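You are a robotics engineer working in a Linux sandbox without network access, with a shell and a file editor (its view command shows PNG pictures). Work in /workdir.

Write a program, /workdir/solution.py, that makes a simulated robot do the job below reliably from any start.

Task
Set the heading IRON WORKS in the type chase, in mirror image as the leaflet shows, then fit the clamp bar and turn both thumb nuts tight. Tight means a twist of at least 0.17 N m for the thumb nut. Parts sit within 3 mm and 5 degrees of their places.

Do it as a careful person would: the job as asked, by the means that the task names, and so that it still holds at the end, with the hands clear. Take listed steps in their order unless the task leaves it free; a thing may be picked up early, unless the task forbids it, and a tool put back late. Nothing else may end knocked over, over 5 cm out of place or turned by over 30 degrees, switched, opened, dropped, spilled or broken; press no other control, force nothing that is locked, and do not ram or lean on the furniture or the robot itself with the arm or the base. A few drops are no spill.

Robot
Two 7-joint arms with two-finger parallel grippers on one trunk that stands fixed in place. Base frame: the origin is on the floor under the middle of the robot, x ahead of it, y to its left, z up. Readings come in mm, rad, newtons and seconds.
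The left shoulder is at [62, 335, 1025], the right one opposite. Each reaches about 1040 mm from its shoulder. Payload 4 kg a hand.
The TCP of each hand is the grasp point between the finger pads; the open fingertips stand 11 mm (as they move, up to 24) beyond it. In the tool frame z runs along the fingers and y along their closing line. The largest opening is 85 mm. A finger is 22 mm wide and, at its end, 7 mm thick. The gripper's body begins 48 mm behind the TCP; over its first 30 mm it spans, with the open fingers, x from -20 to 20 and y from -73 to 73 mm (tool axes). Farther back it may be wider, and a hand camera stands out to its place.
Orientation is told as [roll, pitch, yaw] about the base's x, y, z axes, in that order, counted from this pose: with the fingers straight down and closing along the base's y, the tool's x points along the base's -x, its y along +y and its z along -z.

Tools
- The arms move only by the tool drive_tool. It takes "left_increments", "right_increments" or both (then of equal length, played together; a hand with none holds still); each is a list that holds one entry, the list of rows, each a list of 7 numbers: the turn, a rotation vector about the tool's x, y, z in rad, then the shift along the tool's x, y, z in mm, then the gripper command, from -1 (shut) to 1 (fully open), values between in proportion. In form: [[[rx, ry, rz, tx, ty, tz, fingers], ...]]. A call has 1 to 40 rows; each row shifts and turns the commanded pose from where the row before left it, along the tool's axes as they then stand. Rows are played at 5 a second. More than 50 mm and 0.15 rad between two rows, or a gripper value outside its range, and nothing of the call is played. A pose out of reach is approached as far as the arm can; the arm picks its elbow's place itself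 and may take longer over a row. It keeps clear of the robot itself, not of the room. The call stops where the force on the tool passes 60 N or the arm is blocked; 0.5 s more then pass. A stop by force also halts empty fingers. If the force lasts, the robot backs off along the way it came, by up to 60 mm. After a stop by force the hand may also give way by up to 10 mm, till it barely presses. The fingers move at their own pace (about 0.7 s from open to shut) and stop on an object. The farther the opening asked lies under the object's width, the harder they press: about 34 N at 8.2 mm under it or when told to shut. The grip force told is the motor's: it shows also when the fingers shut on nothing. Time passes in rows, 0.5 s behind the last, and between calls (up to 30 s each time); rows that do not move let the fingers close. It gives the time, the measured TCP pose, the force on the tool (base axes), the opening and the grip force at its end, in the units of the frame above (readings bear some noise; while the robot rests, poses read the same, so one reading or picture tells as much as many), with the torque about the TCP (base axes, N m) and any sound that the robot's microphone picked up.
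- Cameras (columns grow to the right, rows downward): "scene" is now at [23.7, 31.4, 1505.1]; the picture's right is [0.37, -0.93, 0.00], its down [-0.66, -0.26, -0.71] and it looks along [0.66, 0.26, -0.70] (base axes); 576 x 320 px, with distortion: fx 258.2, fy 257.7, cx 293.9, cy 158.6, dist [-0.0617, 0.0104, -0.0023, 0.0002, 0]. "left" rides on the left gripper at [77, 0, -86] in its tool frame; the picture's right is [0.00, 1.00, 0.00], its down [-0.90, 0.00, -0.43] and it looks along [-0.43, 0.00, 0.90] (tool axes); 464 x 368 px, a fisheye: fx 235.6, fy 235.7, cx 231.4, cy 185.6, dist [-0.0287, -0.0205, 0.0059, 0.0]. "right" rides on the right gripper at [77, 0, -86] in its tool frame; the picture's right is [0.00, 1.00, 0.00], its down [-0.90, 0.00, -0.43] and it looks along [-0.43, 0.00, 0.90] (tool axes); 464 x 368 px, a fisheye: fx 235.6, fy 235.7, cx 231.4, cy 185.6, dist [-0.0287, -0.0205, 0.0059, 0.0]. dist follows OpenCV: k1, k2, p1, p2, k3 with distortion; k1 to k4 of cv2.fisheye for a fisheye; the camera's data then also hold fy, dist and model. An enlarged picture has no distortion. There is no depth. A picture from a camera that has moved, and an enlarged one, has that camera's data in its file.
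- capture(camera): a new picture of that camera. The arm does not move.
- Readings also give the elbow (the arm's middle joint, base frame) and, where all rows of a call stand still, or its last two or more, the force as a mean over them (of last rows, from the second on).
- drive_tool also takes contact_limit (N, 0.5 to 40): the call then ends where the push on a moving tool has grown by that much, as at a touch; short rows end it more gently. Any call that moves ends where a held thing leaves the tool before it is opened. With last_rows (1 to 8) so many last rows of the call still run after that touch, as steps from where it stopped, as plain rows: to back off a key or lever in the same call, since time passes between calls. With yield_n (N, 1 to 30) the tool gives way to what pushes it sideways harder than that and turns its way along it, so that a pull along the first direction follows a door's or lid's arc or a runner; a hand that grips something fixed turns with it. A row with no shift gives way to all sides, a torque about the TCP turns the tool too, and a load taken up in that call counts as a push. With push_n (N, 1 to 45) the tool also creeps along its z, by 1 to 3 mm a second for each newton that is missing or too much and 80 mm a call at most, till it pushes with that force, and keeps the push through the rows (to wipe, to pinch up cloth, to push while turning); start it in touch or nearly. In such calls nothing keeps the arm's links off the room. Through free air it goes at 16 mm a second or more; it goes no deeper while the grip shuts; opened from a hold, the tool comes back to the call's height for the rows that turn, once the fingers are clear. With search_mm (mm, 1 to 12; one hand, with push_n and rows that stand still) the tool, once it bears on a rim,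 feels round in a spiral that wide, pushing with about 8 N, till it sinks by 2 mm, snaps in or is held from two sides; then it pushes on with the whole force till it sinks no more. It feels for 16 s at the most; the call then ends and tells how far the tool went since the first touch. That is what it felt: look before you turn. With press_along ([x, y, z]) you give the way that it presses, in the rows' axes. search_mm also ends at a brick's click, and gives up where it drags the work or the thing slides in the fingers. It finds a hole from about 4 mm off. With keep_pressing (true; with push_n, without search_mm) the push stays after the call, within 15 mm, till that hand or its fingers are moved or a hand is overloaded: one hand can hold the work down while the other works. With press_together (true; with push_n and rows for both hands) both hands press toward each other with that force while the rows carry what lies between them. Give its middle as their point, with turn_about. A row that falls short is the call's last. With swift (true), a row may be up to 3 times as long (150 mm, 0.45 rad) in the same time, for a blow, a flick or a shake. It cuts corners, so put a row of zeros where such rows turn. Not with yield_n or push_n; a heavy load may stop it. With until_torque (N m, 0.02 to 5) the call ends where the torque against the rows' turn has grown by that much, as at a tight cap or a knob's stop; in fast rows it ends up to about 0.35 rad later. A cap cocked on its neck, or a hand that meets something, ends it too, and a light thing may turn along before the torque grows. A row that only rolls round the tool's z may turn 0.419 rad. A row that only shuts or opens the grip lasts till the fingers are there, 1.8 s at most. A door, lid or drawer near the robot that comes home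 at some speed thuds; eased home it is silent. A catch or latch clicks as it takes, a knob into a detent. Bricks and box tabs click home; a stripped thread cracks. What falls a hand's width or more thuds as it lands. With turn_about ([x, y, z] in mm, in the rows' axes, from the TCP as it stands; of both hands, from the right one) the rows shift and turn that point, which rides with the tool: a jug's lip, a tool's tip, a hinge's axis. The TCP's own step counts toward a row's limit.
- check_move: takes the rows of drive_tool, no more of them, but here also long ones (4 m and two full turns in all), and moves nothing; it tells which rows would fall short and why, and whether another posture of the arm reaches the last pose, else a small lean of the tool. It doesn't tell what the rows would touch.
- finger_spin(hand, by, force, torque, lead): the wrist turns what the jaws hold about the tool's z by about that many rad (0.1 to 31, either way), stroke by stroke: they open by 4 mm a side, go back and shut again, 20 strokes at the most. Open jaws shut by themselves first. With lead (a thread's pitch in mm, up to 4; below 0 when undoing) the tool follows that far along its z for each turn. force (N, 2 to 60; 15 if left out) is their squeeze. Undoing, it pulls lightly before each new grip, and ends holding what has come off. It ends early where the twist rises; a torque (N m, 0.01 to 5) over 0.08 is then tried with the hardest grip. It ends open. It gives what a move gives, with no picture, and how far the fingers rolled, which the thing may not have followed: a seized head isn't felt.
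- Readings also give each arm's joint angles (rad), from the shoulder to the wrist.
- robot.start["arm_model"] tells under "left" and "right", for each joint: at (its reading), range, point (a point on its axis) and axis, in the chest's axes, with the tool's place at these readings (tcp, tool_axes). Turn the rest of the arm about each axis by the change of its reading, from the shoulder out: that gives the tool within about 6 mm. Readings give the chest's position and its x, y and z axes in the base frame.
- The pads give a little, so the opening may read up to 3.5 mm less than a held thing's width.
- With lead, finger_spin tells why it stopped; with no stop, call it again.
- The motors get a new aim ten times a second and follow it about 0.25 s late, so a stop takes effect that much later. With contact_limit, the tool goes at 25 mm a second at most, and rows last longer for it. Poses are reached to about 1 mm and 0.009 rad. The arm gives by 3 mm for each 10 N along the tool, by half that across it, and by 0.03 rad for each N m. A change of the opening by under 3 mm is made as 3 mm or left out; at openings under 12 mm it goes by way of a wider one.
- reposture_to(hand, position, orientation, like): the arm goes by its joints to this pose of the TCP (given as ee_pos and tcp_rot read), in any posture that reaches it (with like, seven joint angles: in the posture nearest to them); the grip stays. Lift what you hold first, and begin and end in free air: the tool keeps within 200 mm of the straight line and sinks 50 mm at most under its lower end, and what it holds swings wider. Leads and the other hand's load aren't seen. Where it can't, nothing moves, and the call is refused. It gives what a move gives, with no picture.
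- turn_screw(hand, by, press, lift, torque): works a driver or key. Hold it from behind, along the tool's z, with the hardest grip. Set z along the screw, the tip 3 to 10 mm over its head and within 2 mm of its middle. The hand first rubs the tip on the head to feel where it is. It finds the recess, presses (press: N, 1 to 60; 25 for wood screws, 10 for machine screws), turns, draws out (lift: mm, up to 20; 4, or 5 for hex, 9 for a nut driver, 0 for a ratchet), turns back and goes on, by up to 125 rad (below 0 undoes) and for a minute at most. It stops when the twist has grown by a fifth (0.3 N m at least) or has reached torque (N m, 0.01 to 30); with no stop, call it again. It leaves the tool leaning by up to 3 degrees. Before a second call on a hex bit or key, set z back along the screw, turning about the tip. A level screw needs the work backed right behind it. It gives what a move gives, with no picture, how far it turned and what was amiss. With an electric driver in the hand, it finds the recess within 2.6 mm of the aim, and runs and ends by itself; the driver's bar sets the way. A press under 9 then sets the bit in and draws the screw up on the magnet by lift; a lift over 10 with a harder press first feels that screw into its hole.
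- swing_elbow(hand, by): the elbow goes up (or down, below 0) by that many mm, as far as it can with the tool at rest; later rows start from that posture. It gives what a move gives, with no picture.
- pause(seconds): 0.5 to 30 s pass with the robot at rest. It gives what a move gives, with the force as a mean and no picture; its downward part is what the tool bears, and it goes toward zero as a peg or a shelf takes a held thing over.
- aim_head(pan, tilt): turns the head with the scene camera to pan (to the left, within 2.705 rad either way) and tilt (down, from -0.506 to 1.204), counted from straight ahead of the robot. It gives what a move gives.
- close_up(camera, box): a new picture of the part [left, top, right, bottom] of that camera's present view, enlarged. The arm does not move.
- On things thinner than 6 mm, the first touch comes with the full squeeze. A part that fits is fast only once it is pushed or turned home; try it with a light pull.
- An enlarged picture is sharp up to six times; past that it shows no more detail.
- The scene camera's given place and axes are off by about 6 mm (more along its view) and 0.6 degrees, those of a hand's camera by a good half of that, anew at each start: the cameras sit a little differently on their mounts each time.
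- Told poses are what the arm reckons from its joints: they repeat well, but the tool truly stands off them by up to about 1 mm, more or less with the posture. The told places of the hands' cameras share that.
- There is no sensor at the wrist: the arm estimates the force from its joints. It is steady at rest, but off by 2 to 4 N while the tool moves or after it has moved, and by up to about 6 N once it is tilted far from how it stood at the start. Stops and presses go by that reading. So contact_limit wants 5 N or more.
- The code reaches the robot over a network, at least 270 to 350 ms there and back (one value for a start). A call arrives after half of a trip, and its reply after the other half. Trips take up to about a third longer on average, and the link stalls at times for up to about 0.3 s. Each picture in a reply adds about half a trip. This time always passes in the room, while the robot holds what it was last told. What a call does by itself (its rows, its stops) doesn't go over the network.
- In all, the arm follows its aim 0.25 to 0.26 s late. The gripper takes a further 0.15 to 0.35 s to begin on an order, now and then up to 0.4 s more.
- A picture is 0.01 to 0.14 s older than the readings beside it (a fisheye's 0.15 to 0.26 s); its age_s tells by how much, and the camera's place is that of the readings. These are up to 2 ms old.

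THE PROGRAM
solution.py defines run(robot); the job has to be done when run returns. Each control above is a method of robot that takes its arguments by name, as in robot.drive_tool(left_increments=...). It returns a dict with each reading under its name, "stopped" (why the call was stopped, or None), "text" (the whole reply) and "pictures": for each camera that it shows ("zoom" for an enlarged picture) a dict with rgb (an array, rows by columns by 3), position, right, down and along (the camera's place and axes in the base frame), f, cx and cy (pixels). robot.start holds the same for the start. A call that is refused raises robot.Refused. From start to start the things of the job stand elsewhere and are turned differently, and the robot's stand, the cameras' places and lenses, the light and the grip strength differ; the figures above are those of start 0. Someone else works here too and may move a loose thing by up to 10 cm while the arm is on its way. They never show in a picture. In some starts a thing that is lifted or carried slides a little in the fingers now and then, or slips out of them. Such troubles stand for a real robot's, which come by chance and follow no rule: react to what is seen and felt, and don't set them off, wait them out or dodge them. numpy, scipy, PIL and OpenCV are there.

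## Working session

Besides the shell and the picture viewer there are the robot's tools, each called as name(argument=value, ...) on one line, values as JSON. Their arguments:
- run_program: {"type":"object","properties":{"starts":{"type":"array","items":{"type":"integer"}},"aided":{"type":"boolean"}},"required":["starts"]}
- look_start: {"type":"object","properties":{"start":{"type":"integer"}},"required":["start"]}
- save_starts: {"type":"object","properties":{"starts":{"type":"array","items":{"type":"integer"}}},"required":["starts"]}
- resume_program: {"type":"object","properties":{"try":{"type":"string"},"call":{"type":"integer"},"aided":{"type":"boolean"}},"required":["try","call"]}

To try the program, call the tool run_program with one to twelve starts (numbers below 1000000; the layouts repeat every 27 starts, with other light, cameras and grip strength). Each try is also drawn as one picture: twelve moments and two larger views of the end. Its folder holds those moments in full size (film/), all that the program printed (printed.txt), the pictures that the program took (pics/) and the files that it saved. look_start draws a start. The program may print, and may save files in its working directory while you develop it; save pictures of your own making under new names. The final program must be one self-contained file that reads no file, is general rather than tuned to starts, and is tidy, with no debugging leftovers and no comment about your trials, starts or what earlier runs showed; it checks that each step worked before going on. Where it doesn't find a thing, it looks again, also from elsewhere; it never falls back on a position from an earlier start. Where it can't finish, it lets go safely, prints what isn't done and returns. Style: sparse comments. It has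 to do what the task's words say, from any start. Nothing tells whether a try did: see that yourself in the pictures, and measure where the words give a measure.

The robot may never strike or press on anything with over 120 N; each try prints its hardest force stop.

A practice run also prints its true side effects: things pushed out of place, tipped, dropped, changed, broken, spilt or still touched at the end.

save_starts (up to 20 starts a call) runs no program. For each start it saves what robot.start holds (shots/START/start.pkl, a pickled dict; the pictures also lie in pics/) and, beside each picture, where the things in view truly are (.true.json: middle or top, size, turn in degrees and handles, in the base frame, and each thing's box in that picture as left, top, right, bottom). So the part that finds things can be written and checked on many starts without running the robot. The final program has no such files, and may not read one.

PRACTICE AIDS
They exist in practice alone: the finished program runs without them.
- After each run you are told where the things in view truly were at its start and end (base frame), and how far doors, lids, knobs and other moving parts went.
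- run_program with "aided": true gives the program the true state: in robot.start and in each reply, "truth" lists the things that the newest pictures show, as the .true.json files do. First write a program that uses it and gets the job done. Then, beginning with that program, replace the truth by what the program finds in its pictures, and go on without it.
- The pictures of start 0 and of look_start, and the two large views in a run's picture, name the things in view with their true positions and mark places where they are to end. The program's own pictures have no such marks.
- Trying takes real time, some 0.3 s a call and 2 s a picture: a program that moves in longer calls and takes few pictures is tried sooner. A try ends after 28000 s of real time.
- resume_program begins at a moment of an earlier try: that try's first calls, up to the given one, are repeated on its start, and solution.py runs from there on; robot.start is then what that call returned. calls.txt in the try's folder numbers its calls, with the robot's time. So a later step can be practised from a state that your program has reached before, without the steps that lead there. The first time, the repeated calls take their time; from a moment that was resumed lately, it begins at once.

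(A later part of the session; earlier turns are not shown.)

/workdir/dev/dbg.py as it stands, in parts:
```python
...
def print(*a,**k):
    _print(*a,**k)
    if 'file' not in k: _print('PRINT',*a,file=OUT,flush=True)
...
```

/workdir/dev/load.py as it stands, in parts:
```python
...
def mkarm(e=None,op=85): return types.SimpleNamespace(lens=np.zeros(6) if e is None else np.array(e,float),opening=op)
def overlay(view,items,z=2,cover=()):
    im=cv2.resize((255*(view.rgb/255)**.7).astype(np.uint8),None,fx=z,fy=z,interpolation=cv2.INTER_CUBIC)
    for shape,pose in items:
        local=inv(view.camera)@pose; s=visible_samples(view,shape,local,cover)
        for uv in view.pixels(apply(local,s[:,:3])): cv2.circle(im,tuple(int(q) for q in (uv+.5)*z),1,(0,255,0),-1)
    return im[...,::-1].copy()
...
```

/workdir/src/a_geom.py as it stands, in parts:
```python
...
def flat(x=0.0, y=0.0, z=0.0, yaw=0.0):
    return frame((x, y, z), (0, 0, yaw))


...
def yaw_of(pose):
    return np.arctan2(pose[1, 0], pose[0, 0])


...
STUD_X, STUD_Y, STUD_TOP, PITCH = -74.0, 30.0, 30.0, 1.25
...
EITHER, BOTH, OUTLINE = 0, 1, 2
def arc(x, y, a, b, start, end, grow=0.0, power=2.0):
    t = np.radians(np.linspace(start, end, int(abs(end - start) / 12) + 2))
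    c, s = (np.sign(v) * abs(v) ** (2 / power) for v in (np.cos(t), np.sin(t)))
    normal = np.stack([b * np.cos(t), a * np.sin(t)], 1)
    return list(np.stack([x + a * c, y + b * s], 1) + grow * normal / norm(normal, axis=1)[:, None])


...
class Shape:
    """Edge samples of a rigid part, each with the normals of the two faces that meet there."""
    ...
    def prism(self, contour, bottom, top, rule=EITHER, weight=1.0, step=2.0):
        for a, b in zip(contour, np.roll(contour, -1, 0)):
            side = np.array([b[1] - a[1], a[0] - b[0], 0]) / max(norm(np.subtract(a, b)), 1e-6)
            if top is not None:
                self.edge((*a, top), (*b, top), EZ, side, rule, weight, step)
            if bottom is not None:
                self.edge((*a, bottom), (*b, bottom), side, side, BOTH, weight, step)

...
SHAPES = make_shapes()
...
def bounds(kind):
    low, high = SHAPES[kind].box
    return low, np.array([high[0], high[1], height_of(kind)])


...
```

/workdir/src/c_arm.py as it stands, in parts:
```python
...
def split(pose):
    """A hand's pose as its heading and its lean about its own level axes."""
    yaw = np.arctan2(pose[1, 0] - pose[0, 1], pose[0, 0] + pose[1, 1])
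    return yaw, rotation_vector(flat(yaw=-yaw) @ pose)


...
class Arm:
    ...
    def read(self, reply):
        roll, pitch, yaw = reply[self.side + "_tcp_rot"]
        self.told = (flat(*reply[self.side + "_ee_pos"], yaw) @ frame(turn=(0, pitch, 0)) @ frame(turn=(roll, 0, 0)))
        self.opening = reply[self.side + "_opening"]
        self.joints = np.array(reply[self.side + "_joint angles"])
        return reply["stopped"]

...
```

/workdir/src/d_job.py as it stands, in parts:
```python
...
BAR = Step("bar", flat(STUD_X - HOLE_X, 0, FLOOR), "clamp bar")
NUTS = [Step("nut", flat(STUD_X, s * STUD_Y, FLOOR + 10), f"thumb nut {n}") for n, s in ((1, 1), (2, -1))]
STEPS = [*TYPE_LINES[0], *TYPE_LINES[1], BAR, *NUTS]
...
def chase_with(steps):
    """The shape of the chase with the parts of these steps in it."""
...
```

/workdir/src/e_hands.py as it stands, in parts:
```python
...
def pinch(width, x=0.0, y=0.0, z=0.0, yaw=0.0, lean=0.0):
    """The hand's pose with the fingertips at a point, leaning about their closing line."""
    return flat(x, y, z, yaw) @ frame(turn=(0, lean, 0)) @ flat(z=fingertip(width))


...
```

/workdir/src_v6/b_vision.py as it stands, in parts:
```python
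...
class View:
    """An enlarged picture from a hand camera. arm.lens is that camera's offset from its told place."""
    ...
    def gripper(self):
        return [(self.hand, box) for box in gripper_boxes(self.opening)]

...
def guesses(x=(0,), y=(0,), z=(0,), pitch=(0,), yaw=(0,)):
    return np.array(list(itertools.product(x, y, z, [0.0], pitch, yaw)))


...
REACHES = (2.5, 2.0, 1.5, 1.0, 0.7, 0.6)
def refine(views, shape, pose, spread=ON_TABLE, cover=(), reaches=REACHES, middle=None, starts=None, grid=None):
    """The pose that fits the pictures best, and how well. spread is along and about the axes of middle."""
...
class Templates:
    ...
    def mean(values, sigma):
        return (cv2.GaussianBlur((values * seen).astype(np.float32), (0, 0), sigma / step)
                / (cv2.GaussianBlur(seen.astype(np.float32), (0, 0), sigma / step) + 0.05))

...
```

```bash
cd /workdir && for s in 201 206; do echo == $s; head -12 runs/042_start$s/trace.txt | cut -c1-170; grep -n "PRINT\|TRUTH\|PICKED\|LOCATE\|LOSE\|NUTS\| fit_nut l\|^real\|RECHECK.*nut" runs/042_start$s/trace.txt | cut -c1-200 | awk '{k=$0; sub(/^[0-9]+:/,"",k)} k!=p{print} {p=k}'; done
```

```text
== 201
1 park<use<go<face r t 6.9 [392.1, -502.8, 1059.8] F [-0.1, -1.0, -1.7] op 85.3 q7 0.0 
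2 park<use<go<face l t 15.8 [420.8, 344.2, 1079.1] F [-1.0, 0.8, 0.7] op 85.3 q7 -2.5 
3 park<use<go<face l t 22.6 [391.6, 502.4, 1059.2] F [0.4, -2.1, 0.1] op 85.3 q7 -0.1 
4 unwind<park<use<go l t 30.0 [391.7, 502.4, 1060.3] F [0.2, -1.5, 1.2] op 85.3 q7 0.0 
5 go<face<sweep<survey l t 33.1 [662.4, 607.4, 1027.9] F [-0.6, -0.7, -0.1] op 85.3 q7 0.0 
6 pic 0 sweep<survey
7 go<face<sweep<survey l t 36.1 [660.3, 414.6, 1028.8] F [0.7, -3.2, -0.2] op 85.3 q7 -0.0 
8 pic 1 sweep<survey
9 go<face<sweep<survey l t 39.2 [660.1, 224.3, 1028.2] F [1.1, -1.4, -1.6] op 85.3 q7 -0.1 
10 pic 2 sweep<survey
11 go<face<sweep<survey l t 42.2 [662.3, 32.7, 1028.7] F [-0.8, -1.4, -0.4] op 85.3 q7 -0.1 
12 pic 3 sweep<survey
26:NUTS [('nut', 811.4, -100.9, 746.2, 'up', 0.0, 0.0, 1.0, 'yaw', 0, 'q', 0.75), ('nut', 642.1, 114.1, 746.2, 'up', 0.0, 0.0, 1.0, 'yaw', 0, 'q', 0.72)]
39:PICKED ('bar', 726.1, -56.2, 745.2, 'up', 0.0, 0.0, 1.0, 'yaw', 33, 'q', 0.78) right 46.0 [0. 0. 0.]
45:TRUTH [([642.0, 112.0, 746.0], 149.0, 'tilt', 0), ([813.0, -103.0, 746.0], 143.0, 'tilt', 0)]
46:NUTS [('nut', 811.4, -100.9, 746.2, 'up', 0.0, 0.0, 1.0, 'yaw', 0, 'q', 0.75), ('nut', 642.1, 114.1, 746.2, 'up', 0.0, 0.0, 1.0, 'yaw', 0, 'q', 0.72)]
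55:PICKED ('bar', 534.8, 98.9, 745.2, 'up', 0.0, 0.0, 1.0, 'yaw', 3, 'q', 0.79) left 46 [-0. -0. -0.]
76:NUTS [('nut', 811.4, -100.9, 746.2, 'up', 0.0, 0.0, 1.0, 'yaw', 0, 'q', 0.75), ('nut', 642.1, 114.1, 746.2, 'up', 0.0, 0.0, 1.0, 'yaw', 0, 'q', 0.72)]
80:RECHECK True ('nut', 642.1, 113.2, 746.2, 'up', 0.0, 0.0, 1.0, 'yaw', 0, 'q', 0.88) left 12.0
81:NUTS [('nut', 642.1, 113.2, 746.2, 'up', 0.0, 0.0, 1.0, 'yaw', 0, 'q', 0.88), ('nut', 811.4, -100.9, 746.2, 'up', 0.0, 0.0, 1.0, 'yaw', 0, 'q', 0.75)]
85:PICKED ('nut', 642.1, 113.2, 746.2, 'up', 0.0, 0.0, 1.0, 'yaw', 0, 'q', 0.88) left 24 [ 0.  0. -0.]
95:PRINT thumb nut 1: pretend; trying again
100:LOSE ('nut', 610.2, 472.9, 746.2, 'up', -0.0, -0.0, -1.0, 'yaw', -21, 'q', 0.6)
102:TRUTH [([610.0, 472.0, 746.0], 168.0, 'tilt', 0), ([813.0, -103.0, 746.0], 143.0, 'tilt', 0)]
111:LOCATE nut ('nut', 609.5, 473.1, 746.2, 'up', 0.0, 0.0, 1.0, 'yaw', 180, 'q', 0.92)
113:NUTS [('nut', 811.4, -100.9, 746.2, 'up', 0.0, 0.0, 1.0, 'yaw', 0, 'q', 0.75), ('nut', 609.5, 473.1, 746.2, 'up', 0.0, 0.0, -1.0, 'yaw', 180, 'q', 0.92)]
123:RECHECK True ('nut', 609.4, 472.1, 746.2, 'up', 0.0, 0.0, -1.0, 'yaw', 180, 'q', 0.92) left 12.0
127:PICKED ('nut', 609.4, 472.1, 746.2, 'up', 0.0, 0.0, -1.0, 'yaw', 180, 'q', 0.92) left 24.0 [ 0.  1. -0.]
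132:LOSE ('nut', 610.1, 472.8, 752.2, 'up', -0.0, 1.0, -0.0, 'yaw', 180, 'q', 0.6)
134:TRUTH [([612.0, 472.0, 752.0], 180.0, 'tilt', 90), ([813.0, -103.0, 746.0], 143.0, 'tilt', 0)]
145:LOCATE nut ('nut', 611.5, 473.5, 751.4, 'up', -0.0, 1.0, 0.0, 'yaw', 179, 'q', 0.72)
147:NUTS [('nut', 811.4, -100.9, 746.2, 'up', 0.0, 0.0, 1.0, 'yaw', 0, 'q', 0.75), ('nut', 611.5, 473.5, 751.4, 'up', -0.0, 1.0, 0.0, 'yaw', 179, 'q', 0.72)]
151:RECHECK True ('nut', 813.7, -101.6, 746.2, 'up', 0.0, 0.0, 1.0, 'yaw', 0, 'q', 0.88) right 12.0
155:PICKED ('nut', 813.7, -101.6, 746.2, 'up', 0.0, 0.0, 1.0, 'yaw', 0, 'q', 0.88) right 24.0 [-0.   0.3  0. ]
161:TRUTH [([612.0, 472.0, 752.0], 180.0, 'tilt', 90), ([654.0, -53.0, 746.0], 143.0, 'tilt', 0)]
162:NUTS [('nut', 611.5, 473.5, 751.4, 'up', -0.0, 1.0, 0.0, 'yaw', 179, 'q', 0.72), ('nut', 655.1, -52.2, 746.2, 'up', 0.0, 0.0, 1.0, 'yaw', 0, 'q', 0.6)]
166:RECHECK True ('nut', 654.3, -52.5, 746.2, 'up', 0.0, 0.0, 1.0, 'yaw', 0, 'q', 0.85) left 12.0
167:NUTS [('nut', 654.3, -52.5, 746.2, 'up', 0.0, 0.0, 1.0, 'yaw', 0, 'q', 0.85), ('nut', 611.5, 473.5, 751.4, 'up', -0.0, 1.0, 0.0, 'yaw', 179, 'q', 0.72)]
171:PICKED ('nut', 654.3, -52.5, 746.2, 'up', 0.0, 0.0, 1.0, 'yaw', 0, 'q', 0.85) left 24 [ 0. -0.  0.]
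184:TRUTH [([612.0, 472.0, 752.0], 180.0, 'tilt', 90), ([661.0, 292.0, 774.0], 155.0, 'tilt', 29)]
185:PRINT thumb nut 1: it slides over the thread, so it is upside down; trying again
190:LOSE ('nut', 537.4, 99.3, 746.2, 'up', 0.0, 0.0, -1.0, 'yaw', -21, 'q', 0.6)
192:TRUTH [([612.0, 472.0, 752.0], 180.0, 'tilt', 90), ([533.0, 99.0, 746.0], 159.0, 'tilt', 0)]
201:LOCATE nut ('nut', 532.7, 100.1, 746.2, 'up', 0.0, 0.0, 1.0, 'yaw', -60, 'q', 0.97)
203:NUTS [('nut', 611.5, 473.5, 751.4, 'up', -0.0, 1.0, 0.0, 'yaw', 179, 'q', 0.72), ('nut', 532.7, 100.1, 746.2, 'up', 0.0, 0.0, -1.0, 'yaw', -60, 'q', 0.97)]
213:RECHECK True ('nut', 532.1, 99.8, 746.2, 'up', 0.0, -0.0, -1.0, 'yaw', -60, 'q', 0.97) left 12.0
217:PICKED ('nut', 532.1, 99.8, 746.2, 'up', 0.0, -0.0, -1.0, 'yaw', -60, 'q', 0.97) left 24.0 [-0.   0.9  0. ]
222:LOSE ('nut', 535.4, 98.1, 752.2, 'up', 0.0, -1.0, 0.0, 'yaw', -30, 'q', 0.6)
224:TRUTH [([612.0, 472.0, 752.0], 180.0, 'tilt', 90), ([536.0, 97.0, 752.0], 150.0, 'tilt', 90)]
235:LOCATE nut ('nut', 535.7, 98.1, 751.6, 'up', -0.0, 1.0, 0.0, 'yaw', 150, 'q', 0.74)
237:NUTS [('nut', 611.5, 473.5, 751.4, 'up', -0.0, 1.0, 0.0, 'yaw', 179, 'q', 0.72), ('nut', 535.7, 98.1, 751.6, 'up', -0.0, 1.0, 0.0, 'yaw', 150, 'q', 0.74)]
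240:RECHECK True ('nut', 535.2, 97.4, 751.6, 'up', 0.0, 1.0, -0.0, 'yaw', 150, 'q', 0.74) left 12.0
244:PICKED ('nut', 535.2, 97.4, 751.6, 'up', 0.0, 1.0, -0.0, 'yaw', 150, 'q', 0.74) left 24.0 [ 0.   0.9 -0. ]
250:TRUTH [([612.0, 472.0, 752.0], 180.0, 'tilt', 90), ([535.0, 96.0, 746.0], 108.0, 'tilt', 180)]
251:NUTS [('nut', 611.5, 473.5, 751.4, 'up', -0.0, 1.0, 0.0, 'yaw', 179, 'q', 0.72), ('nut', 535.4, 98.1, 746.2, 'up', 0.0, 0.0, 1.0, 'yaw', 150, 'q', 0.6)]
254:RECHECK True ('nut', 535.7, 97.3, 746.2, 'up', 0.0, 0.0, 1.0, 'yaw', 150, 'q', 0.82) left 12.0
255:NUTS [('nut', 535.7, 97.3, 746.2, 'up', 0.0, 0.0, 1.0, 'yaw', 150, 'q', 0.82), ('nut', 611.5, 473.5, 751.4, 'up', -0.0, 1.0, 0.0, 'yaw', 179, 'q', 0.72)]
260:PICKED ('nut', 535.7, 97.3, 746.2, 'up', 0.0, 0.0, 1.0, 'yaw', 150, 'q', 0.82) left 24 [ 0. -0.  0.]
272:TRUTH [([612.0, 472.0, 752.0], 180.0, 'tilt', 90), ([667.0, 291.0, 767.0], 106.0, 'tilt', 180)]
273:PRINT thumb nut 1: it slides over the thread, so it is upside down; trying again
278:LOSE ('nut', 535.4, 98.1, 746.2, 'up', -0.0, -0.0, -1.0, 'yaw', -21, 'q', 0.6)
280:TRUTH [([612.0, 472.0, 752.0], 180.0, 'tilt', 90), ([535.0, 97.0, 746.0], 104.0, 'tilt', 180)]
289:LOCATE nut ('nut', 534.6, 97.9, 746.2, 'up', 0.0, 0.0, 1.0, 'yaw', 165, 'q', 0.98)
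291:NUTS [('nut', 611.5, 473.5, 751.4, 'up', -0.0, 1.0, 0.0, 'yaw', 179, 'q', 0.72), ('nut', 534.6, 97.9, 746.2, 'up', 0.0, 0.0, -1.0, 'yaw', 165, 'q', 0.98)]
301:RECHECK True ('nut', 534.5, 97.5, 746.2, 'up', -0.0, -0.0, -1.0, 'yaw', 165, 'q', 0.98) left 12.0
305:PICKED ('nut', 534.5, 97.5, 746.2, 'up', -0.0, -0.0, -1.0, 'yaw', 165, 'q', 0.98) left 24.0 [-0.   0.8  0. ]
310:LOSE ('nut', 550.3, 98.0, 752.2, 'up', -0.0, 1.0, -0.0, 'yaw', 165, 'q', 0.6)
312:TRUTH [([612.0, 472.0, 752.0], 180.0, 'tilt', 90), ([554.0, 95.0, 752.0], 165.0, 'tilt', 90)]
323:LOCATE nut ('nut', 553.5, 96.5, 751.9, 'up', 0.0, 1.0, 0.0, 'yaw', -15, 'q', 0.83)
325:NUTS [('nut', 611.5, 473.5, 751.4, 'up', -0.0, 1.0, 0.0, 'yaw', 179, 'q', 0.72), ('nut', 553.5, 96.5, 751.9, 'up', 0.0, -1.0, -0.0, 'yaw', -15, 'q', 0.83)]
328:RECHECK True ('nut', 553.4, 95.6, 751.9, 'up', -0.0, -1.0, -0.0, 'yaw', -15, 'q', 0.83) left 12.0
332:PICKED ('nut', 553.4, 95.6, 751.9, 'up', -0.0, -1.0, -0.0, 'yaw', -15, 'q', 0.83) left 24.0 [0.  0.9 0. ]
338:TRUTH [([612.0, 472.0, 752.0], 180.0, 'tilt', 90), ([595.0, 82.0, 746.0], -121.0, 'tilt', 0)]
339:NUTS [('nut', 611.5, 473.5, 751.4, 'up', -0.0, 1.0, 0.0, 'yaw', 179, 'q', 0.72), ('nut', 595.3, 83.0, 746.2, 'up', 0.0, -0.0, 1.0, 'yaw', -15, 'q', 0.6)]
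342:RECHECK True ('nut', 595.0, 83.0, 746.2, 'up', 0.0, 0.0, 1.0, 'yaw', -15, 'q', 0.82) left 12.0
343:NUTS [('nut', 595.0, 83.0, 746.2, 'up', 0.0, 0.0, 1.0, 'yaw', -15, 'q', 0.82), ('nut', 611.5, 473.5, 751.4, 'up', -0.0, 1.0, 0.0, 'yaw', 179, 'q', 0.72)]
348:PICKED ('nut', 595.0, 83.0, 746.2, 'up', 0.0, 0.0, 1.0, 'yaw', -15, 'q', 0.82) left 24 [0. 0. 0.]
372:TRUTH [([612.0, 472.0, 752.0], 180.0, 'tilt', 90), ([667.0, 292.0, 766.0], -108.0, 'tilt', 0)]
373:NUTS [('nut', 611.5, 473.5, 751.4, 'up', -0.0, 1.0, 0.0, 'yaw', 179, 'q', 0.72)]
377:RECHECK True ('nut', 611.0, 473.2, 751.4, 'up', -0.0, 1.0, -0.0, 'yaw', 179, 'q', 0.72) left 12.0
381:PICKED ('nut', 611.0, 473.2, 751.4, 'up', -0.0, 1.0, -0.0, 'yaw', 179, 'q', 0.72) left 24.0 [ 0.  -0.8 -0. ]
387:TRUTH []
388:NUTS [('nut', 610.5, 457.9, 746.2, 'up', 0.0, 0.0, 1.0, 'yaw', 179, 'q', 0.6)]
391:RECHECK True ('nut', 611.9, 457.4, 746.2, 'up', 0.0, 0.0, 1.0, 'yaw', 179, 'q', 0.83) left 12.0
392:NUTS [('nut', 611.9, 457.4, 746.2, 'up', 0.0, 0.0, 1.0, 'yaw', 179, 'q', 0.83)]
396:PICKED ('nut', 611.9, 457.4, 746.2, 'up', 0.0, 0.0, 1.0, 'yaw', 179, 'q', 0.83) left 24 [ 0. -0.  0.]
408:TRUTH [([645.0, 236.0, 768.0], 174.0, 'tilt', 180), ([667.0, 292.0, 766.0], -108.0, 'tilt', 0)]
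409:PRINT thumb nut 2: it slides over the thread, so it is upside down; trying again
414:LOSE ('nut', 535.1, 97.7, 746.2, 'up', 0.0, 0.0, -1.0, 'yaw', -21, 'q', 0.6)
416:TRUTH []
425:LOCATE nut ('nut', 534.0, 97.8, 746.2, 'up', 0.0, 0.0, 1.0, 'yaw', 60, 'q', 0.98)
427:NUTS [('nut', 534.0, 97.8, 746.2, 'up', 0.0, 0.0, -1.0, 'yaw', 60, 'q', 0.98)]
437:RECHECK True ('nut', 534.3, 97.7, 746.2, 'up', -0.0, 0.0, -1.0, 'yaw', 60, 'q', 0.98) left 12.0
441:PICKED ('nut', 534.3, 97.7, 746.2, 'up', -0.0, 0.0, -1.0, 'yaw', 60, 'q', 0.98) left 24.0 [ 0.  -0.6 -0. ]
446:LOSE ('nut', 535.2, 98.0, 752.2, 'up', -0.0, 1.0, 0.0, 'yaw', 150, 'q', 0.6)
448:TRUTH [([532.0, 99.0, 752.0], -28.0, 'tilt', 90), ([667.0, 292.0, 766.0], -108.0, 'tilt', 0)]
459:LOCATE nut ('nut', 531.2, 99.4, 751.9, 'up', 1.0, 0.0, 0.0, 'yaw', -118, 'q', 0.61)
461:NUTS [('nut', 531.2, 99.4, 751.9, 'up', 1.0, 0.0, 0.0, 'yaw', -118, 'q', 0.61)]
464:RECHECK True ('nut', 531.1, 99.1, 751.9, 'up', 1.0, 0.0, 0.0, 'yaw', -118, 'q', 0.61) left 12.0
468:PICKED ('nut', 531.1, 99.1, 751.9, 'up', 1.0, 0.0, 0.0, 'yaw', -118, 'q', 0.61) left 24.0 [-0.   0.8  0. ]
474:TRUTH [([536.0, 82.0, 746.0], 17.0, 'tilt', 0), ([667.0, 292.0, 766.0], -108.0, 'tilt', 0)]
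475:NUTS [('nut', 535.2, 83.0, 746.2, 'up', -0.0, 0.0, 1.0, 'yaw', -118, 'q', 0.6)]
478:RECHECK True ('nut', 535.9, 82.5, 746.2, 'up', -0.0, 0.0, 1.0, 'yaw', -118, 'q', 0.82) left 12.0
479:NUTS [('nut', 535.9, 82.5, 746.2, 'up', -0.0, 0.0, 1.0, 'yaw', -118, 'q', 0.82)]
484:PICKED ('nut', 535.9, 82.5, 746.2, 'up', -0.0, 0.0, 1.0, 'yaw', -118, 'q', 0.82) left 24 [0. 0. 0.]
514:TRUTH [([645.0, 235.0, 766.0], -42.0, 'tilt', 0), ([667.0, 291.0, 766.0], -108.0, 'tilt', 0)]
524:PRINT All is set and tight.
525:real 1771 cpu 140
== 206
1 park<use<go<face r t 5.5 [391.8, -501.9, 1060.0] F [1.4, 0.0, 1.4] op 85.2 q7 0.1 
2 park<use<go<face l t 14.5 [419.7, 345.3, 1078.4] F [0.5, 0.3, -0.2] op 85.2 q7 -2.5 
3 park<use<go<face l t 21.5 [391.9, 502.3, 1060.1] F [0.8, 0.1, 0.0] op 85.2 q7 0.0 
4 unwind<park<use<go l t 23.0 [392.0, 502.3, 1060.0] F [0.9, 0.5, -0.6] op 85.2 q7 0.0 
5 go<face<sweep<survey l t 26.1 [662.2, 606.6, 1029.0] F [1.2, 0.2, 0.3] op 85.2 q7 0.0 
6 pic 0 sweep<survey
7 go<face<sweep<survey l t 29.2 [658.8, 414.2, 1029.1] F [2.2, 0.8, -0.9] op 85.2 q7 -0.0 
8 pic 1 sweep<survey
9 go<face<sweep<survey l t 32.4 [658.6, 224.3, 1029.9] F [1.9, -0.1, -0.7] op 85.2 q7 -0.1 
10 pic 2 sweep<survey
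11 go<face<sweep<survey l t 35.4 [660.9, 32.6, 1028.5] F [0.5, -0.1, 0.2] op 85.2 q7 -0.1 
12 pic 3 sweep<survey
26:NUTS [('nut', 557.2, 112.2, 746.2, 'up', 0.0, 0.0, 1.0, 'yaw', 0, 'q', 0.77), ('nut', 602.2, 103.1, 746.2, 'up', 0.0, 0.0, 1.0, 'yaw', 0, 'q', 0.75)]
39:PICKED ('bar', 771.0, -114.8, 745.2, 'up', 0.0, 0.0, 1.0, 'yaw', -10, 'q', 0.82) right 46.0 [ 0.  -0.2  0. ]
45:TRUTH [([556.0, 112.0, 746.0], 91.0, 'tilt', 0), ([601.0, 103.0, 746.0], 16.0, 'tilt', 0)]
46:NUTS [('nut', 557.2, 112.2, 746.2, 'up', 0.0, 0.0, 1.0, 'yaw', 0, 'q', 0.77), ('nut', 602.2, 103.1, 746.2, 'up', 0.0, 0.0, 1.0, 'yaw', 0, 'q', 0.75)]
55:PICKED ('bar', 636.4, 29.2, 745.2, 'up', 0.0, 0.0, 1.0, 'yaw', -9, 'q', 0.73) left 46 [0. 0. 0.]
76:NUTS [('nut', 557.2, 112.2, 746.2, 'up', 0.0, 0.0, 1.0, 'yaw', 0, 'q', 0.77), ('nut', 602.2, 103.1, 746.2, 'up', 0.0, 0.0, 1.0, 'yaw', 0, 'q', 0.75)]
80:RECHECK True ('nut', 557.2, 113.4, 746.2, 'up', 0.0, 0.0, 1.0, 'yaw', 0, 'q', 0.83) left 12.0
81:NUTS [('nut', 557.2, 113.4, 746.2, 'up', 0.0, 0.0, 1.0, 'yaw', 0, 'q', 0.83), ('nut', 601.9, 104.2, 746.2, 'up', 0.0, 0.0, 1.0, 'yaw', 0, 'q', 0.82)]
85:PICKED ('nut', 557.2, 113.4, 746.2, 'up', 0.0, 0.0, 1.0, 'yaw', 0, 'q', 0.83) left 24 [0. 0. 0.]
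95:PRINT thumb nut 1: pretend; trying again
100:LOSE ('nut', 607.1, 298.2, 746.2, 'up', 0.0, 0.0, -1.0, 'yaw', -75, 'q', 0.6)
102:TRUTH [([606.0, 297.0, 746.0], 106.0, 'tilt', 0), ([601.0, 103.0, 746.0], 16.0, 'tilt', 0)]
111:LOCATE nut ('nut', 606.7, 298.3, 746.2, 'up', 0.0, 0.0, 1.0, 'yaw', -15, 'q', 0.91)
113:NUTS [('nut', 601.9, 104.2, 746.2, 'up', 0.0, 0.0, 1.0, 'yaw', 0, 'q', 0.82), ('nut', 606.7, 298.3, 746.2, 'up', 0.0, 0.0, -1.0, 'yaw', -15, 'q', 0.91)]
123:RECHECK True ('nut', 601.7, 103.4, 746.2, 'up', 0.0, 0.0, 1.0, 'yaw', 0, 'q', 0.84) left 12.0
124:NUTS [('nut', 606.7, 298.3, 746.2, 'up', 0.0, 0.0, -1.0, 'yaw', -15, 'q', 0.91), ('nut', 601.7, 103.4, 746.2, 'up', 0.0, 0.0, 1.0, 'yaw', 0, 'q', 0.84)]
129:PICKED ('nut', 601.7, 103.4, 746.2, 'up', 0.0, 0.0, 1.0, 'yaw', 0, 'q', 0.84) left 24 [0. 0. 0.]
154:TRUTH [([606.0, 297.0, 746.0], 106.0, 'tilt', 0), ([747.0, 216.0, 766.0], -69.0, 'tilt', 0)]
155:NUTS [('nut', 606.7, 298.3, 746.2, 'up', 0.0, 0.0, -1.0, 'yaw', -15, 'q', 0.91)]
159:RECHECK True ('nut', 606.7, 298.5, 746.2, 'up', 0.0, -0.0, -1.0, 'yaw', -15, 'q', 0.91) left 12.0
163:PICKED ('nut', 606.7, 298.5, 746.2, 'up', 0.0, -0.0, -1.0, 'yaw', -15, 'q', 0.91) left 24.0 [0.  0.8 0. ]
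168:LOSE ('nut', 606.9, 297.9, 752.2, 'up', 0.0, 1.0, 0.0, 'yaw', 15, 'q', 0.6)
170:TRUTH [([608.0, 297.0, 752.0], -165.0, 'tilt', 90), ([747.0, 216.0, 766.0], -69.0, 'tilt', 0)]
181:LOCATE nut ('nut', 609.0, 298.8, 751.7, 'up', 0.0, 1.0, 0.0, 'yaw', 14, 'q', 0.8)
183:NUTS [('nut', 609.0, 298.8, 751.7, 'up', 0.0, 1.0, 0.0, 'yaw', 14, 'q', 0.8)]
186:RECHECK True ('nut', 609.7, 299.7, 751.7, 'up', 0.0, 1.0, -0.0, 'yaw', 14, 'q', 0.8) left 12.0
190:PICKED ('nut', 609.7, 299.7, 751.7, 'up', 0.0, 1.0, -0.0, 'yaw', 14, 'q', 0.8) left 24.0 [ 0.   0.8 -0. ]
196:TRUTH [([606.0, 297.0, 746.0], -119.0, 'tilt', 180), ([747.0, 216.0, 766.0], -69.0, 'tilt', 0)]
197:NUTS [('nut', 606.9, 297.9, 746.2, 'up', 0.0, 0.0, 1.0, 'yaw', 14, 'q', 0.6)]
200:RECHECK True ('nut', 606.9, 297.9, 746.2, 'up', 0.0, 0.0, 1.0, 'yaw', 14, 'q', 0.82) left 12.0
201:NUTS [('nut', 606.9, 297.9, 746.2, 'up', 0.0, 0.0, 1.0, 'yaw', 14, 'q', 0.82)]
205:PICKED ('nut', 606.9, 297.9, 746.2, 'up', 0.0, 0.0, 1.0, 'yaw', 14, 'q', 0.82) left 24 [ 0.  0. -0.]
217:TRUTH [([689.0, 201.0, 768.0], -128.0, 'tilt', 180), ([747.0, 216.0, 766.0], -69.0, 'tilt', 0)]
218:PRINT thumb nut 2: it slides over the thread, so it is upside down; trying again
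223:LOSE ('nut', 607.3, 297.9, 746.2, 'up', 0.0, 0.0, -1.0, 'yaw', -75, 'q', 0.6)
225:TRUTH [([607.0, 297.0, 746.0], -128.0, 'tilt', 180), ([747.0, 216.0, 766.0], -69.0, 'tilt', 0)]
234:LOCATE nut ('nut', 607.0, 298.3, 746.2, 'up', -0.0, 0.0, 1.0, 'yaw', -150, 'q', 0.91)
236:NUTS [('nut', 607.0, 298.3, 746.2, 'up', 0.0, 0.0, -1.0, 'yaw', -150, 'q', 0.91)]
246:RECHECK True ('nut', 606.5, 298.4, 746.2, 'up', -0.0, 0.0, -1.0, 'yaw', -150, 'q', 0.91) left 12.0
250:PICKED ('nut', 606.5, 298.4, 746.2, 'up', -0.0, 0.0, -1.0, 'yaw', -150, 'q', 0.91) left 24.0 [ 0.   0.8 -0. ]
255:LOSE ('nut', 591.8, 298.0, 752.2, 'up', 0.0, -1.0, -0.0, 'yaw', 180, 'q', 0.6)
257:TRUTH [([593.0, 298.0, 752.0], 179.0, 'tilt', 90), ([747.0, 216.0, 766.0], -69.0, 'tilt', 0)]
268:LOCATE nut ('nut', 593.9, 299.0, 751.3, 'up', 0.0, 1.0, 0.0, 'yaw', -2, 'q', 0.79)
270:NUTS [('nut', 593.9, 299.0, 751.3, 'up', 0.0, 1.0, 0.0, 'yaw', -2, 'q', 0.79)]
273:RECHECK True ('nut', 593.4, 299.9, 751.3, 'up', -0.0, 1.0, 0.0, 'yaw', -2, 'q', 0.79) left 12.0
277:PICKED ('nut', 593.4, 299.9, 751.3, 'up', -0.0, 1.0, 0.0, 'yaw', -2, 'q', 0.79) left 24.0 [-0.   0.9 -0. ]
283:TRUTH [([622.0, 297.0, 746.0], 149.0, 'tilt', 0), ([747.0, 216.0, 766.0], -69.0, 'tilt', 0)]
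284:NUTS [('nut', 621.8, 298.0, 746.2, 'up', -0.0, -0.0, 1.0, 'yaw', -2, 'q', 0.6)]
287:RECHECK True ('nut', 622.6, 299.1, 746.2, 'up', 0.0, 0.0, 1.0, 'yaw', -2, 'q', 0.83) left 12.0
288:NUTS [('nut', 622.6, 299.1, 746.2, 'up', 0.0, 0.0, 1.0, 'yaw', -2, 'q', 0.83)]
293:PICKED ('nut', 622.6, 299.1, 746.2, 'up', 0.0, 0.0, 1.0, 'yaw', -2, 'q', 0.83) left 24 [-0.  0.  0.]
317:TRUTH [([689.0, 201.0, 766.0], 119.0, 'tilt', 0), ([747.0, 216.0, 766.0], -69.0, 'tilt', 0)]
327:PRINT All is set and tight.
328:real 1132 cpu 102
```

```bash
cd /workdir && sed -n 172,186p runs/042_start201/trace.txt | cut -c1-220; ls runs/*/log.pkl | wc -l; grep -n "^def refine" -B22 -A22 src/b_vision.py
```

```text
130 pic 36 look_at_hold<inspect_hold
HOLD nut [-0.4   0.04  0.12] [ 0.44 -0.04  0.18] q 0.88
HOLD nut [-0.83  0.04  0.49] [ 0.44 -0.97  0.18] q 0.88
131 carry l t 347.3 [667.3, 290.6, 810.0] F [0.1, -1.0, -0.2] op 23.9 q7 -0.5 
132 pic 37 look_at_hold<line_up
HOLD nut [-0.44  0.05  0.56] [ 0.43 -0.64  0.18] q 0.86
HOLD nut [-0.45  0.05  0.58] [ 0.43 -0.59  0.18] q 0.86
133 pic 38 line_up
CHASE True [725.26 237.99 740.08] -20.9
134 fit_nut<_f l t 349.9 [669.5, 292.1, 799.7] F [-0.4, 0.0, 0.9] op 23.9 q7 -0.5 
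135 fit_nut<_f l t 352.0 [669.7, 292.0, 795.9] F [0.3, -0.7, 1.2] op 23.9 q7 -0.5 stopped in row 6 (left hand): the force on the tool changed by as much
136 fit_nut<_f l t 357.0 [667.3, 290.9, 789.1] F [-2.1, -2.2, 0.5] op 23.5 q7 -0.5 stopped in row 2 (left hand): it sank and bears again, or is held from
TRUTH [([612.0, 472.0, 752.0], 180.0, 'tilt', 90), ([661.0, 292.0, 774.0], 155.0, 'tilt', 29)]
PRINT thumb nut 1: it slides over the thread, so it is upside down; trying again
139 carry<put_down<empty_hand<put_right l t 361.5 [537.6, 97.4, 810.8] F [-0.1, -1.2, -0.1] op 23.5 q7 -1.0 
68
173-        index = np.clip(2 * (moves - offsets[0]) + 0.5, 0, len(offsets) - 1).astype(np.int32)
174-        total += worth @ np.take_along_axis(match, index, 1)
175-    return grid[total.argmax()]
176-
177-
178-def best_fit(sights, spread, starts, coarse, fine):
179-    """Fits from several starts, as an edge is easily taken for its neighbour."""
180-    rough = sorted((fit(sights, spread, coarse, start) for start in starts), key=lambda result: -result[1])
181-    return max((fit(sights, spread, fine, x) for x, _ in rough[:3]), key=lambda result: result[1])
182-
183-
184-def guesses(x=(0,), y=(0,), z=(0,), pitch=(0,), yaw=(0,)):
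185-    return np.array(list(itertools.product(x, y, z, [0.0], pitch, yaw)))
186-
187-
188-ON_TABLE = (5, 5, 0.05, 0.02, 0.02, 10)
189-UNKNOWN_HEIGHT = (5, 5, 10, 0.02, 0.02, 10)
190-ANY_POSE = (4, 4, 4, 20, 20, 20)
191-SMALL_MOVES = guesses(*[np.arange(-7, 8) * 0.7] * 2, yaw=range(-12, 13, 3))
192-REACHES = (2.5, 2.0, 1.5, 1.0, 0.7, 0.6)
193-
194-
195:def refine(views, shape, pose, spread=ON_TABLE, cover=(), reaches=REACHES, middle=None, starts=None, grid=None):
196-    """The pose that fits the pictures best, and how well. spread is along and about the axes of middle."""
197-    if middle is None:
198-        middle = pose @ flat(z=shape.size[2] / 2)
199-    back = inv(middle) @ pose
200-
201-    def sight(view):
202-        base = inv(view.camera) @ middle
203-        return view, shape, lambda x: base @ nudge(x) @ back, view.gripper() + list(cover)
204-
205-    sights = [sight(view) for view in views]
206-    if starts is not None:
207-        x, quality = best_fit(sights, spread, starts, (1.5, 1.2, 1, 0.8), (0.7, 0.6, 0.6))
208-    else:
209-        x, quality = fit(sights, spread, reaches, 0.0 if grid is None else scan(sights, grid))
210-    return middle @ nudge(x) @ back, quality
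211-
212-
213-# ---------------------------------------------------------------- finding parts
214-
215-def draw(contours, yaw, half, step=1.0):
216-    size = int(2 * half / step) + 1
217-    canvas = np.zeros((3 * size, 3 * size), np.uint8)
```

```bash
cd /workdir && cat > dev/studeval.py <<'EOF'
exec(open('/workdir/dev/load.py').read())
import sys,os
out=[]
def track(views,forme,chase,cover):
    spread = (5, 5, 0.12, 0.02, 0.02, 10)
    near = refine(views, forme, chase, spread, cover, REACHES[2:])
    shifts = np.arange(-9, 10) * 0.8
    grid = guesses(shifts, shifts, yaw=shifts[3:-3])
    far = refine(views, forme, chase, spread, cover, (1, 1, 0.7, 0.6), grid=grid)
    return far if far[1] > near[1] + 0.03 else near
studs=Shape((1,1,1))
for s in (1,-1): studs.prism(arc(STUD_X,s*STUD_Y,3,3,0,360),None,STUD_TOP,EITHER,1,step=.7)
data=[]
for f in sorted(glob.glob('/workdir/runs/*/log.pkl'))[::-1]:
    if f.split('/')[3][:3]<'020' or f.split('/')[3][:3]=='042': continue
    try: L=pickle.load(open(f,'rb'))
    except Exception as e: continue
    if not L or 'held' not in L[0]: continue
    for i,e in enumerate(L[:-1]):
        if e['tag'].startswith('line_up') and e['held'] and e['held'][0]=='nut' and L[i+1]['tag'].startswith('check<fit_nut') and len(e['done'])>=12:
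            data.append((f.split('/')[3],L[i-1],e,L[i+1]))
pickle.dump(data,open('/workdir/dev/stud.pkl','wb')); print(len(data))
EOF
python dev/studeval.py
cat > dev/stud2.py <<'EOF'
exec(open('/workdir/dev/load.py').read())
data=pickle.load(open('/workdir/dev/stud.pkl','rb'))
def V(e):
    p=dict(e['pic']); p['rgb']=cv2.imdecode(p['rgb'],1); return View(p,mkarm(e['lens'],e['opening']))
def track(views,forme,chase,cover):
    spread = (5, 5, 0.12, 0.02, 0.02, 10)
    near = refine(views, forme, chase, spread, cover, REACHES[2:])
    shifts = np.arange(-9, 10) * 0.8
    grid = guesses(shifts, shifts, yaw=shifts[3:-3])
    far = refine(views, forme, chase, spread, cover, (1, 1, 0.7, 0.6), grid=grid)
    return far if far[1] > near[1] + 0.03 else near
R=[]
for name,e0,e,c in data:
    v,vc=V(e),V(c); done=[STEPS[i] for i in e['done']]; step=next(s for s in STEPS if s not in done)
    nut=v.hand@inv(e['held'][1]); cover=[(nut,bounds('nut'))]; ch=e['chase']
    ref,q=refine([vc],SHAPES['nut'],c['chase']@step.place,(3,3,.1,.1,.1,.1),starts=guesses((-2,0,2),(-2,0,2)))
    res=[]
    a,qa=track([v],chase_with(done),ch,cover); res.append(a)
    f=chase_with([s for s in done if s is not BAR]); f.solids=f.solids+[(BAR.place[:3,3]+lo,BAR.place[:3,3]+hi) for lo,hi in SHAPES['bar'].solids]
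    b,qb=track([v],f,ch,cover); res.append(b)
    h=v.hand[:3,:3]
    errs=[h.T@((p@step.place)[:3,3]-ref[:3,3]) for p in res]
    bar,qq=refine([v],SHAPES['bar'],b@BAR.place,(2,2,.1,.1,.1,2),cover+[(b,x) for x in SHAPES['chase'].solids],starts=guesses())
    print(name,step.name[-1],'q',round(q,2),round(qa,2),round(qb,2),*[x[:2] for x in errs],'bar off',(inv(b@BAR.place)@bar)[:2,3])
    R.append([x[:2] for x in errs])
R=np.array(R); print('mean',R.mean(0),'rms',np.sqrt((R**2).mean(0)),'std',R.std(0),sep='\n')
EOF
time python dev/stud2.py
```

```text
35
032_start203 1 q 0.71 0.61 0.61 [0.45 0.02] [ 0.53 -0.01] bar off [-0.19 -0.53]
032_start203 2 q 0.77 0.58 0.59 [0.18 0.64] [0.15 0.71] bar off [ 0.46 -0.56]
025_start134 1 q 0.7 0.6 0.58 [-0.16  1.03] [-0.19  1.1 ] bar off [-0.28 -0.1 ]
025_start134 2 q 0.7 0.66 0.66 [ 0.64 -0.75] [ 0.6  -0.64] bar off [-0.32 -0.16]
025_start132 1 q 0.71 0.69 0.73 [ 0.25 -0.67] [ 0.31 -0.68] bar off [-0.82 -0.51]
025_start132 2 q 0.78 0.65 0.69 [ 0.02 -0.57] [ 0.11 -0.53] bar off [-0.79 -0.71]
025_start131 1 q 0.77 0.64 0.61 [0.09 0.38] [0.1  0.43] bar off [-0.13  0.3 ]
025_start131 2 q 0.77 0.71 0.71 [0.42 0.38] [0.4  0.41] bar off [-0.14 -0.47]
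025_start130 1 q 0.82 0.64 0.64 [ 0.08 -0.17] [ 0.05 -0.14] bar off [-0.09 -0.17]
025_start130 2 q 0.78 0.74 0.75 [ 0.28 -0.37] [ 0.27 -0.33] bar off [-0.45 -0.13]
025_start129 1 q 0.67 0.59 0.6 [ 0.05 -0.09] [-0.08 -0.04] bar off [-0.06 -0.66]
025_start129 2 q 0.67 0.53 0.53 [0.32 0.02] [0.29 0.01] bar off [-0.24 -0.13]
025_start127 1 q 0.74 0.5 0.55 [-0.56  0.53] [-0.42  0.61] bar off [-0.14  0.02]
025_start127 2 q 0.68 0.65 0.66 [ 0.27 -0.62] [-1.1  -1.38] bar off [ 0.26 -0.35]
025_start126 1 q 0.72 0.74 0.73 [-0.12  0.77] [-0.17  0.69] bar off [0.29 0.14]
025_start124 1 q 0.8 0.68 0.7 [0.66 0.18] [0.82 0.22] bar off [-0.52  0.69]
025_start124 2 q 0.74 0.76 0.78 [-0.78 -0.17] [-0.77 -0.1 ] bar off [-0.6   0.05]
025_start123 1 q 0.79 0.62 0.61 [0.03 0.23] [0.06 0.24] bar off [0.01 0.1 ]
025_start123 2 q 0.7 0.68 0.69 [ 0.1  -0.03] [0.13 0.05] bar off [-0.26  0.71]
025_start122 1 q 0.75 0.59 0.6 [0.24 0.1 ] [0.31 0.11] bar off [-0.31 -0.24]
025_start122 2 q 0.72 0.63 0.64 [0.46 0.24] [0.45 0.32] bar off [ 0.28 -0.13]
025_start121 1 q 0.75 0.74 0.73 [-0.33 -0.53] [-0.34 -0.57] bar off [-0.42  0.28]
025_start121 2 q 0.67 0.64 0.64 [ 0.61 -0.33] [ 0.56 -0.43] bar off [-0.26  0.45]
024_start160 1 q 0.71 0.57 0.65 [0.4  0.08] [ 0.43 -0.41] bar off [-0.5  -0.39]
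024_start160 2 q 0.64 0.64 0.65 [-0.22 -0.48] [-0.22 -0.42] bar off [-0.4 -0. ]
024_start119 1 q 0.67 0.62 0.62 [ 0.68 -0.31] [ 0.66 -0.24] bar off [-0.03 -0.32]
024_start119 2 q 0.72 0.69 0.7 [ 0.67 -0.01] [0.7  0.08] bar off [ 0.24 -0.52]
024_start117 1 q 0.75 0.62 0.6 [-0.9  -0.09] [-0.97 -0.07] bar off [-0.11  0.16]
024_start117 2 q 0.67 0.68 0.68 [-0.79 -0.02] [-0.75  0.04] bar off [-0.42  0.06]
024_start116 1 q 0.69 0.59 0.58 [0.25 0.49] [0.27 0.55] bar off [-0.22  0.11]
024_start116 2 q 0.76 0.7 0.69 [0.19 0.1 ] [0.21 0.11] bar off [0.05 0.05]
024_start115 1 q 0.76 0.7 0.69 [ 0.21 -0.22] [ 0.2  -0.36] bar off [-0.33  0.35]
024_start115 2 q 0.79 0.73 0.69 [ 0.42 -0.26] [ 0.49 -0.15] bar off [-0.21 -0.37]
024_start111 1 q 0.83 0.65 0.67 [-0.25  0.18] [-0.26  0.28] bar off [-0.17  0.07]
024_start111 2 q 0.87 0.65 0.68 [-0.62 -0.4 ] [-0.63 -0.37] bar off [-0.72 -0.32]
mean
[[ 0.09 -0.02]
 [ 0.06 -0.03]]
rms
[[0.44 0.41]
 [0.48 0.48]]
std
[[0.43 0.41]
 [0.48 0.47]]
real	0m20.829s
user	0m31.913s
sys	0m1.272s
```

```bash
cd /workdir && cat > dev/s203.py <<'EOF'
exec(open('/workdir/dev/load.py').read())
from PIL import Image
L=pickle.load(open('/workdir/runs/032_start203/log.pkl','rb')); lens=L[-1]['lens']; print(lens,L[-1]['level'])
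def P(n):
    j=json.load(open(f'/workdir/runs/031_start203/pics/{n}_zoom.json')); j['rgb']=np.array(Image.open(f'/workdir/runs/031_start203/pics/{n}_zoom.png').convert('RGB')); return j
done=STEPS[:12]; forme=chase_with(done); ch=flat(699.3,199.0,L[-1]['level'],np.radians(97.3)); ims=[]
for a,b,c in ((354,356,357),(388,390,391),(454,456,457)):
    for n in (a,b):
        v=View(P(n),mkarm(lens,24)); g=pinch(24,z=2.5)
        pose,q=refine([v],SHAPES['nut'],v.hand@inv(g),(2,.4,.05,.1,.1,.5),starts=guesses((-2,0,2)))
        print(n,'hand',v.hand[:3,3],'nut in hand',(inv(v.hand)@pose)[:3,3],round(q,2))
    v=View(P(c),mkarm(lens,24)); cover=[(pose,bounds('nut'))]
    for dy in (-3,-2,-1,0,1,2,3):
        p,q=refine([v],forme,ch@flat(0,dy),(5,5,.12,.02,.02,10),cover,REACHES[2:]); print('  ',c,dy,(p@NUTS[0].place)[:3,3],round(np.degrees(yaw_of(p)),2),round(q,3))
        if dy==0: ims.append(overlay(v,[(forme,p)],cover=v.gripper()+cover))
cv2.imwrite('/workdir/tmp_a.png',np.hstack(ims[:2]))
EOF
python dev/s203.py
```

```text
[ 2.33 -2.15 -0.38 -0.11 -0.15 -0.45] 740.0066382111538
354 hand [589.38   1.48 767.45] nut in hand [  0.17   0.06 -26.71] 0.89
356 hand [678.   122.51 811.92] nut in hand [  0.16   0.08 -26.71] 0.87
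   357 -3 [682.   122.37 759.92] 97.35 0.351
   357 -2 [680.35 122.22 759.99] 97.35 0.383
   357 -1 [680.17 121.99 760.07] 97.51 0.515
   357 0 [678.37 122.02 759.87] 97.2 0.642
   357 1 [678.34 121.87 759.92] 97.3 0.662
   357 2 [677.38 121.79 759.95] 97.44 0.384
   357 3 [675.72 121.62 759.95] 97.32 0.374
388 hand [688.1    0.38 767.37] nut in hand [ -0.83   0.07 -26.71] 0.89
390 hand [677.64 122.56 812.11] nut in hand [ -0.87   0.04 -26.71] 0.85
   391 -3 [681.8  122.3  759.93] 97.24 0.324
   391 -2 [680.45 122.19 759.98] 97.23 0.32
   391 -1 [680.06 121.88 760.14] 97.52 0.477
   391 0 [678.23 122.   759.91] 97.13 0.617
   391 1 [678.17 121.82 759.99] 97.25 0.629
   391 2 [677.22 121.84 759.97] 97.19 0.351
   391 3 [675.4  121.67 759.96] 97.07 0.358
454 hand [682.46  72.72 766.98] nut in hand [ -1.94   0.06 -26.7 ] 0.89
456 hand [676.69 122.32 812.41] nut in hand [ -1.97   0.04 -26.7 ] 0.84
   457 -3 [681.83 122.03 759.95] 97.37 0.32
   457 -2 [680.87 121.86 760.05] 97.56 0.315
   457 -1 [679.97 121.69 760.1 ] 97.55 0.49
   457 0 [678.59 121.71 759.9 ] 97.34 0.466
   457 1 [678.06 121.63 759.98] 97.29 0.625
   457 2 [677.96 121.52 760.01] 97.43 0.516
   457 3 [675.5  121.43 759.95] 97.12 0.348
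```

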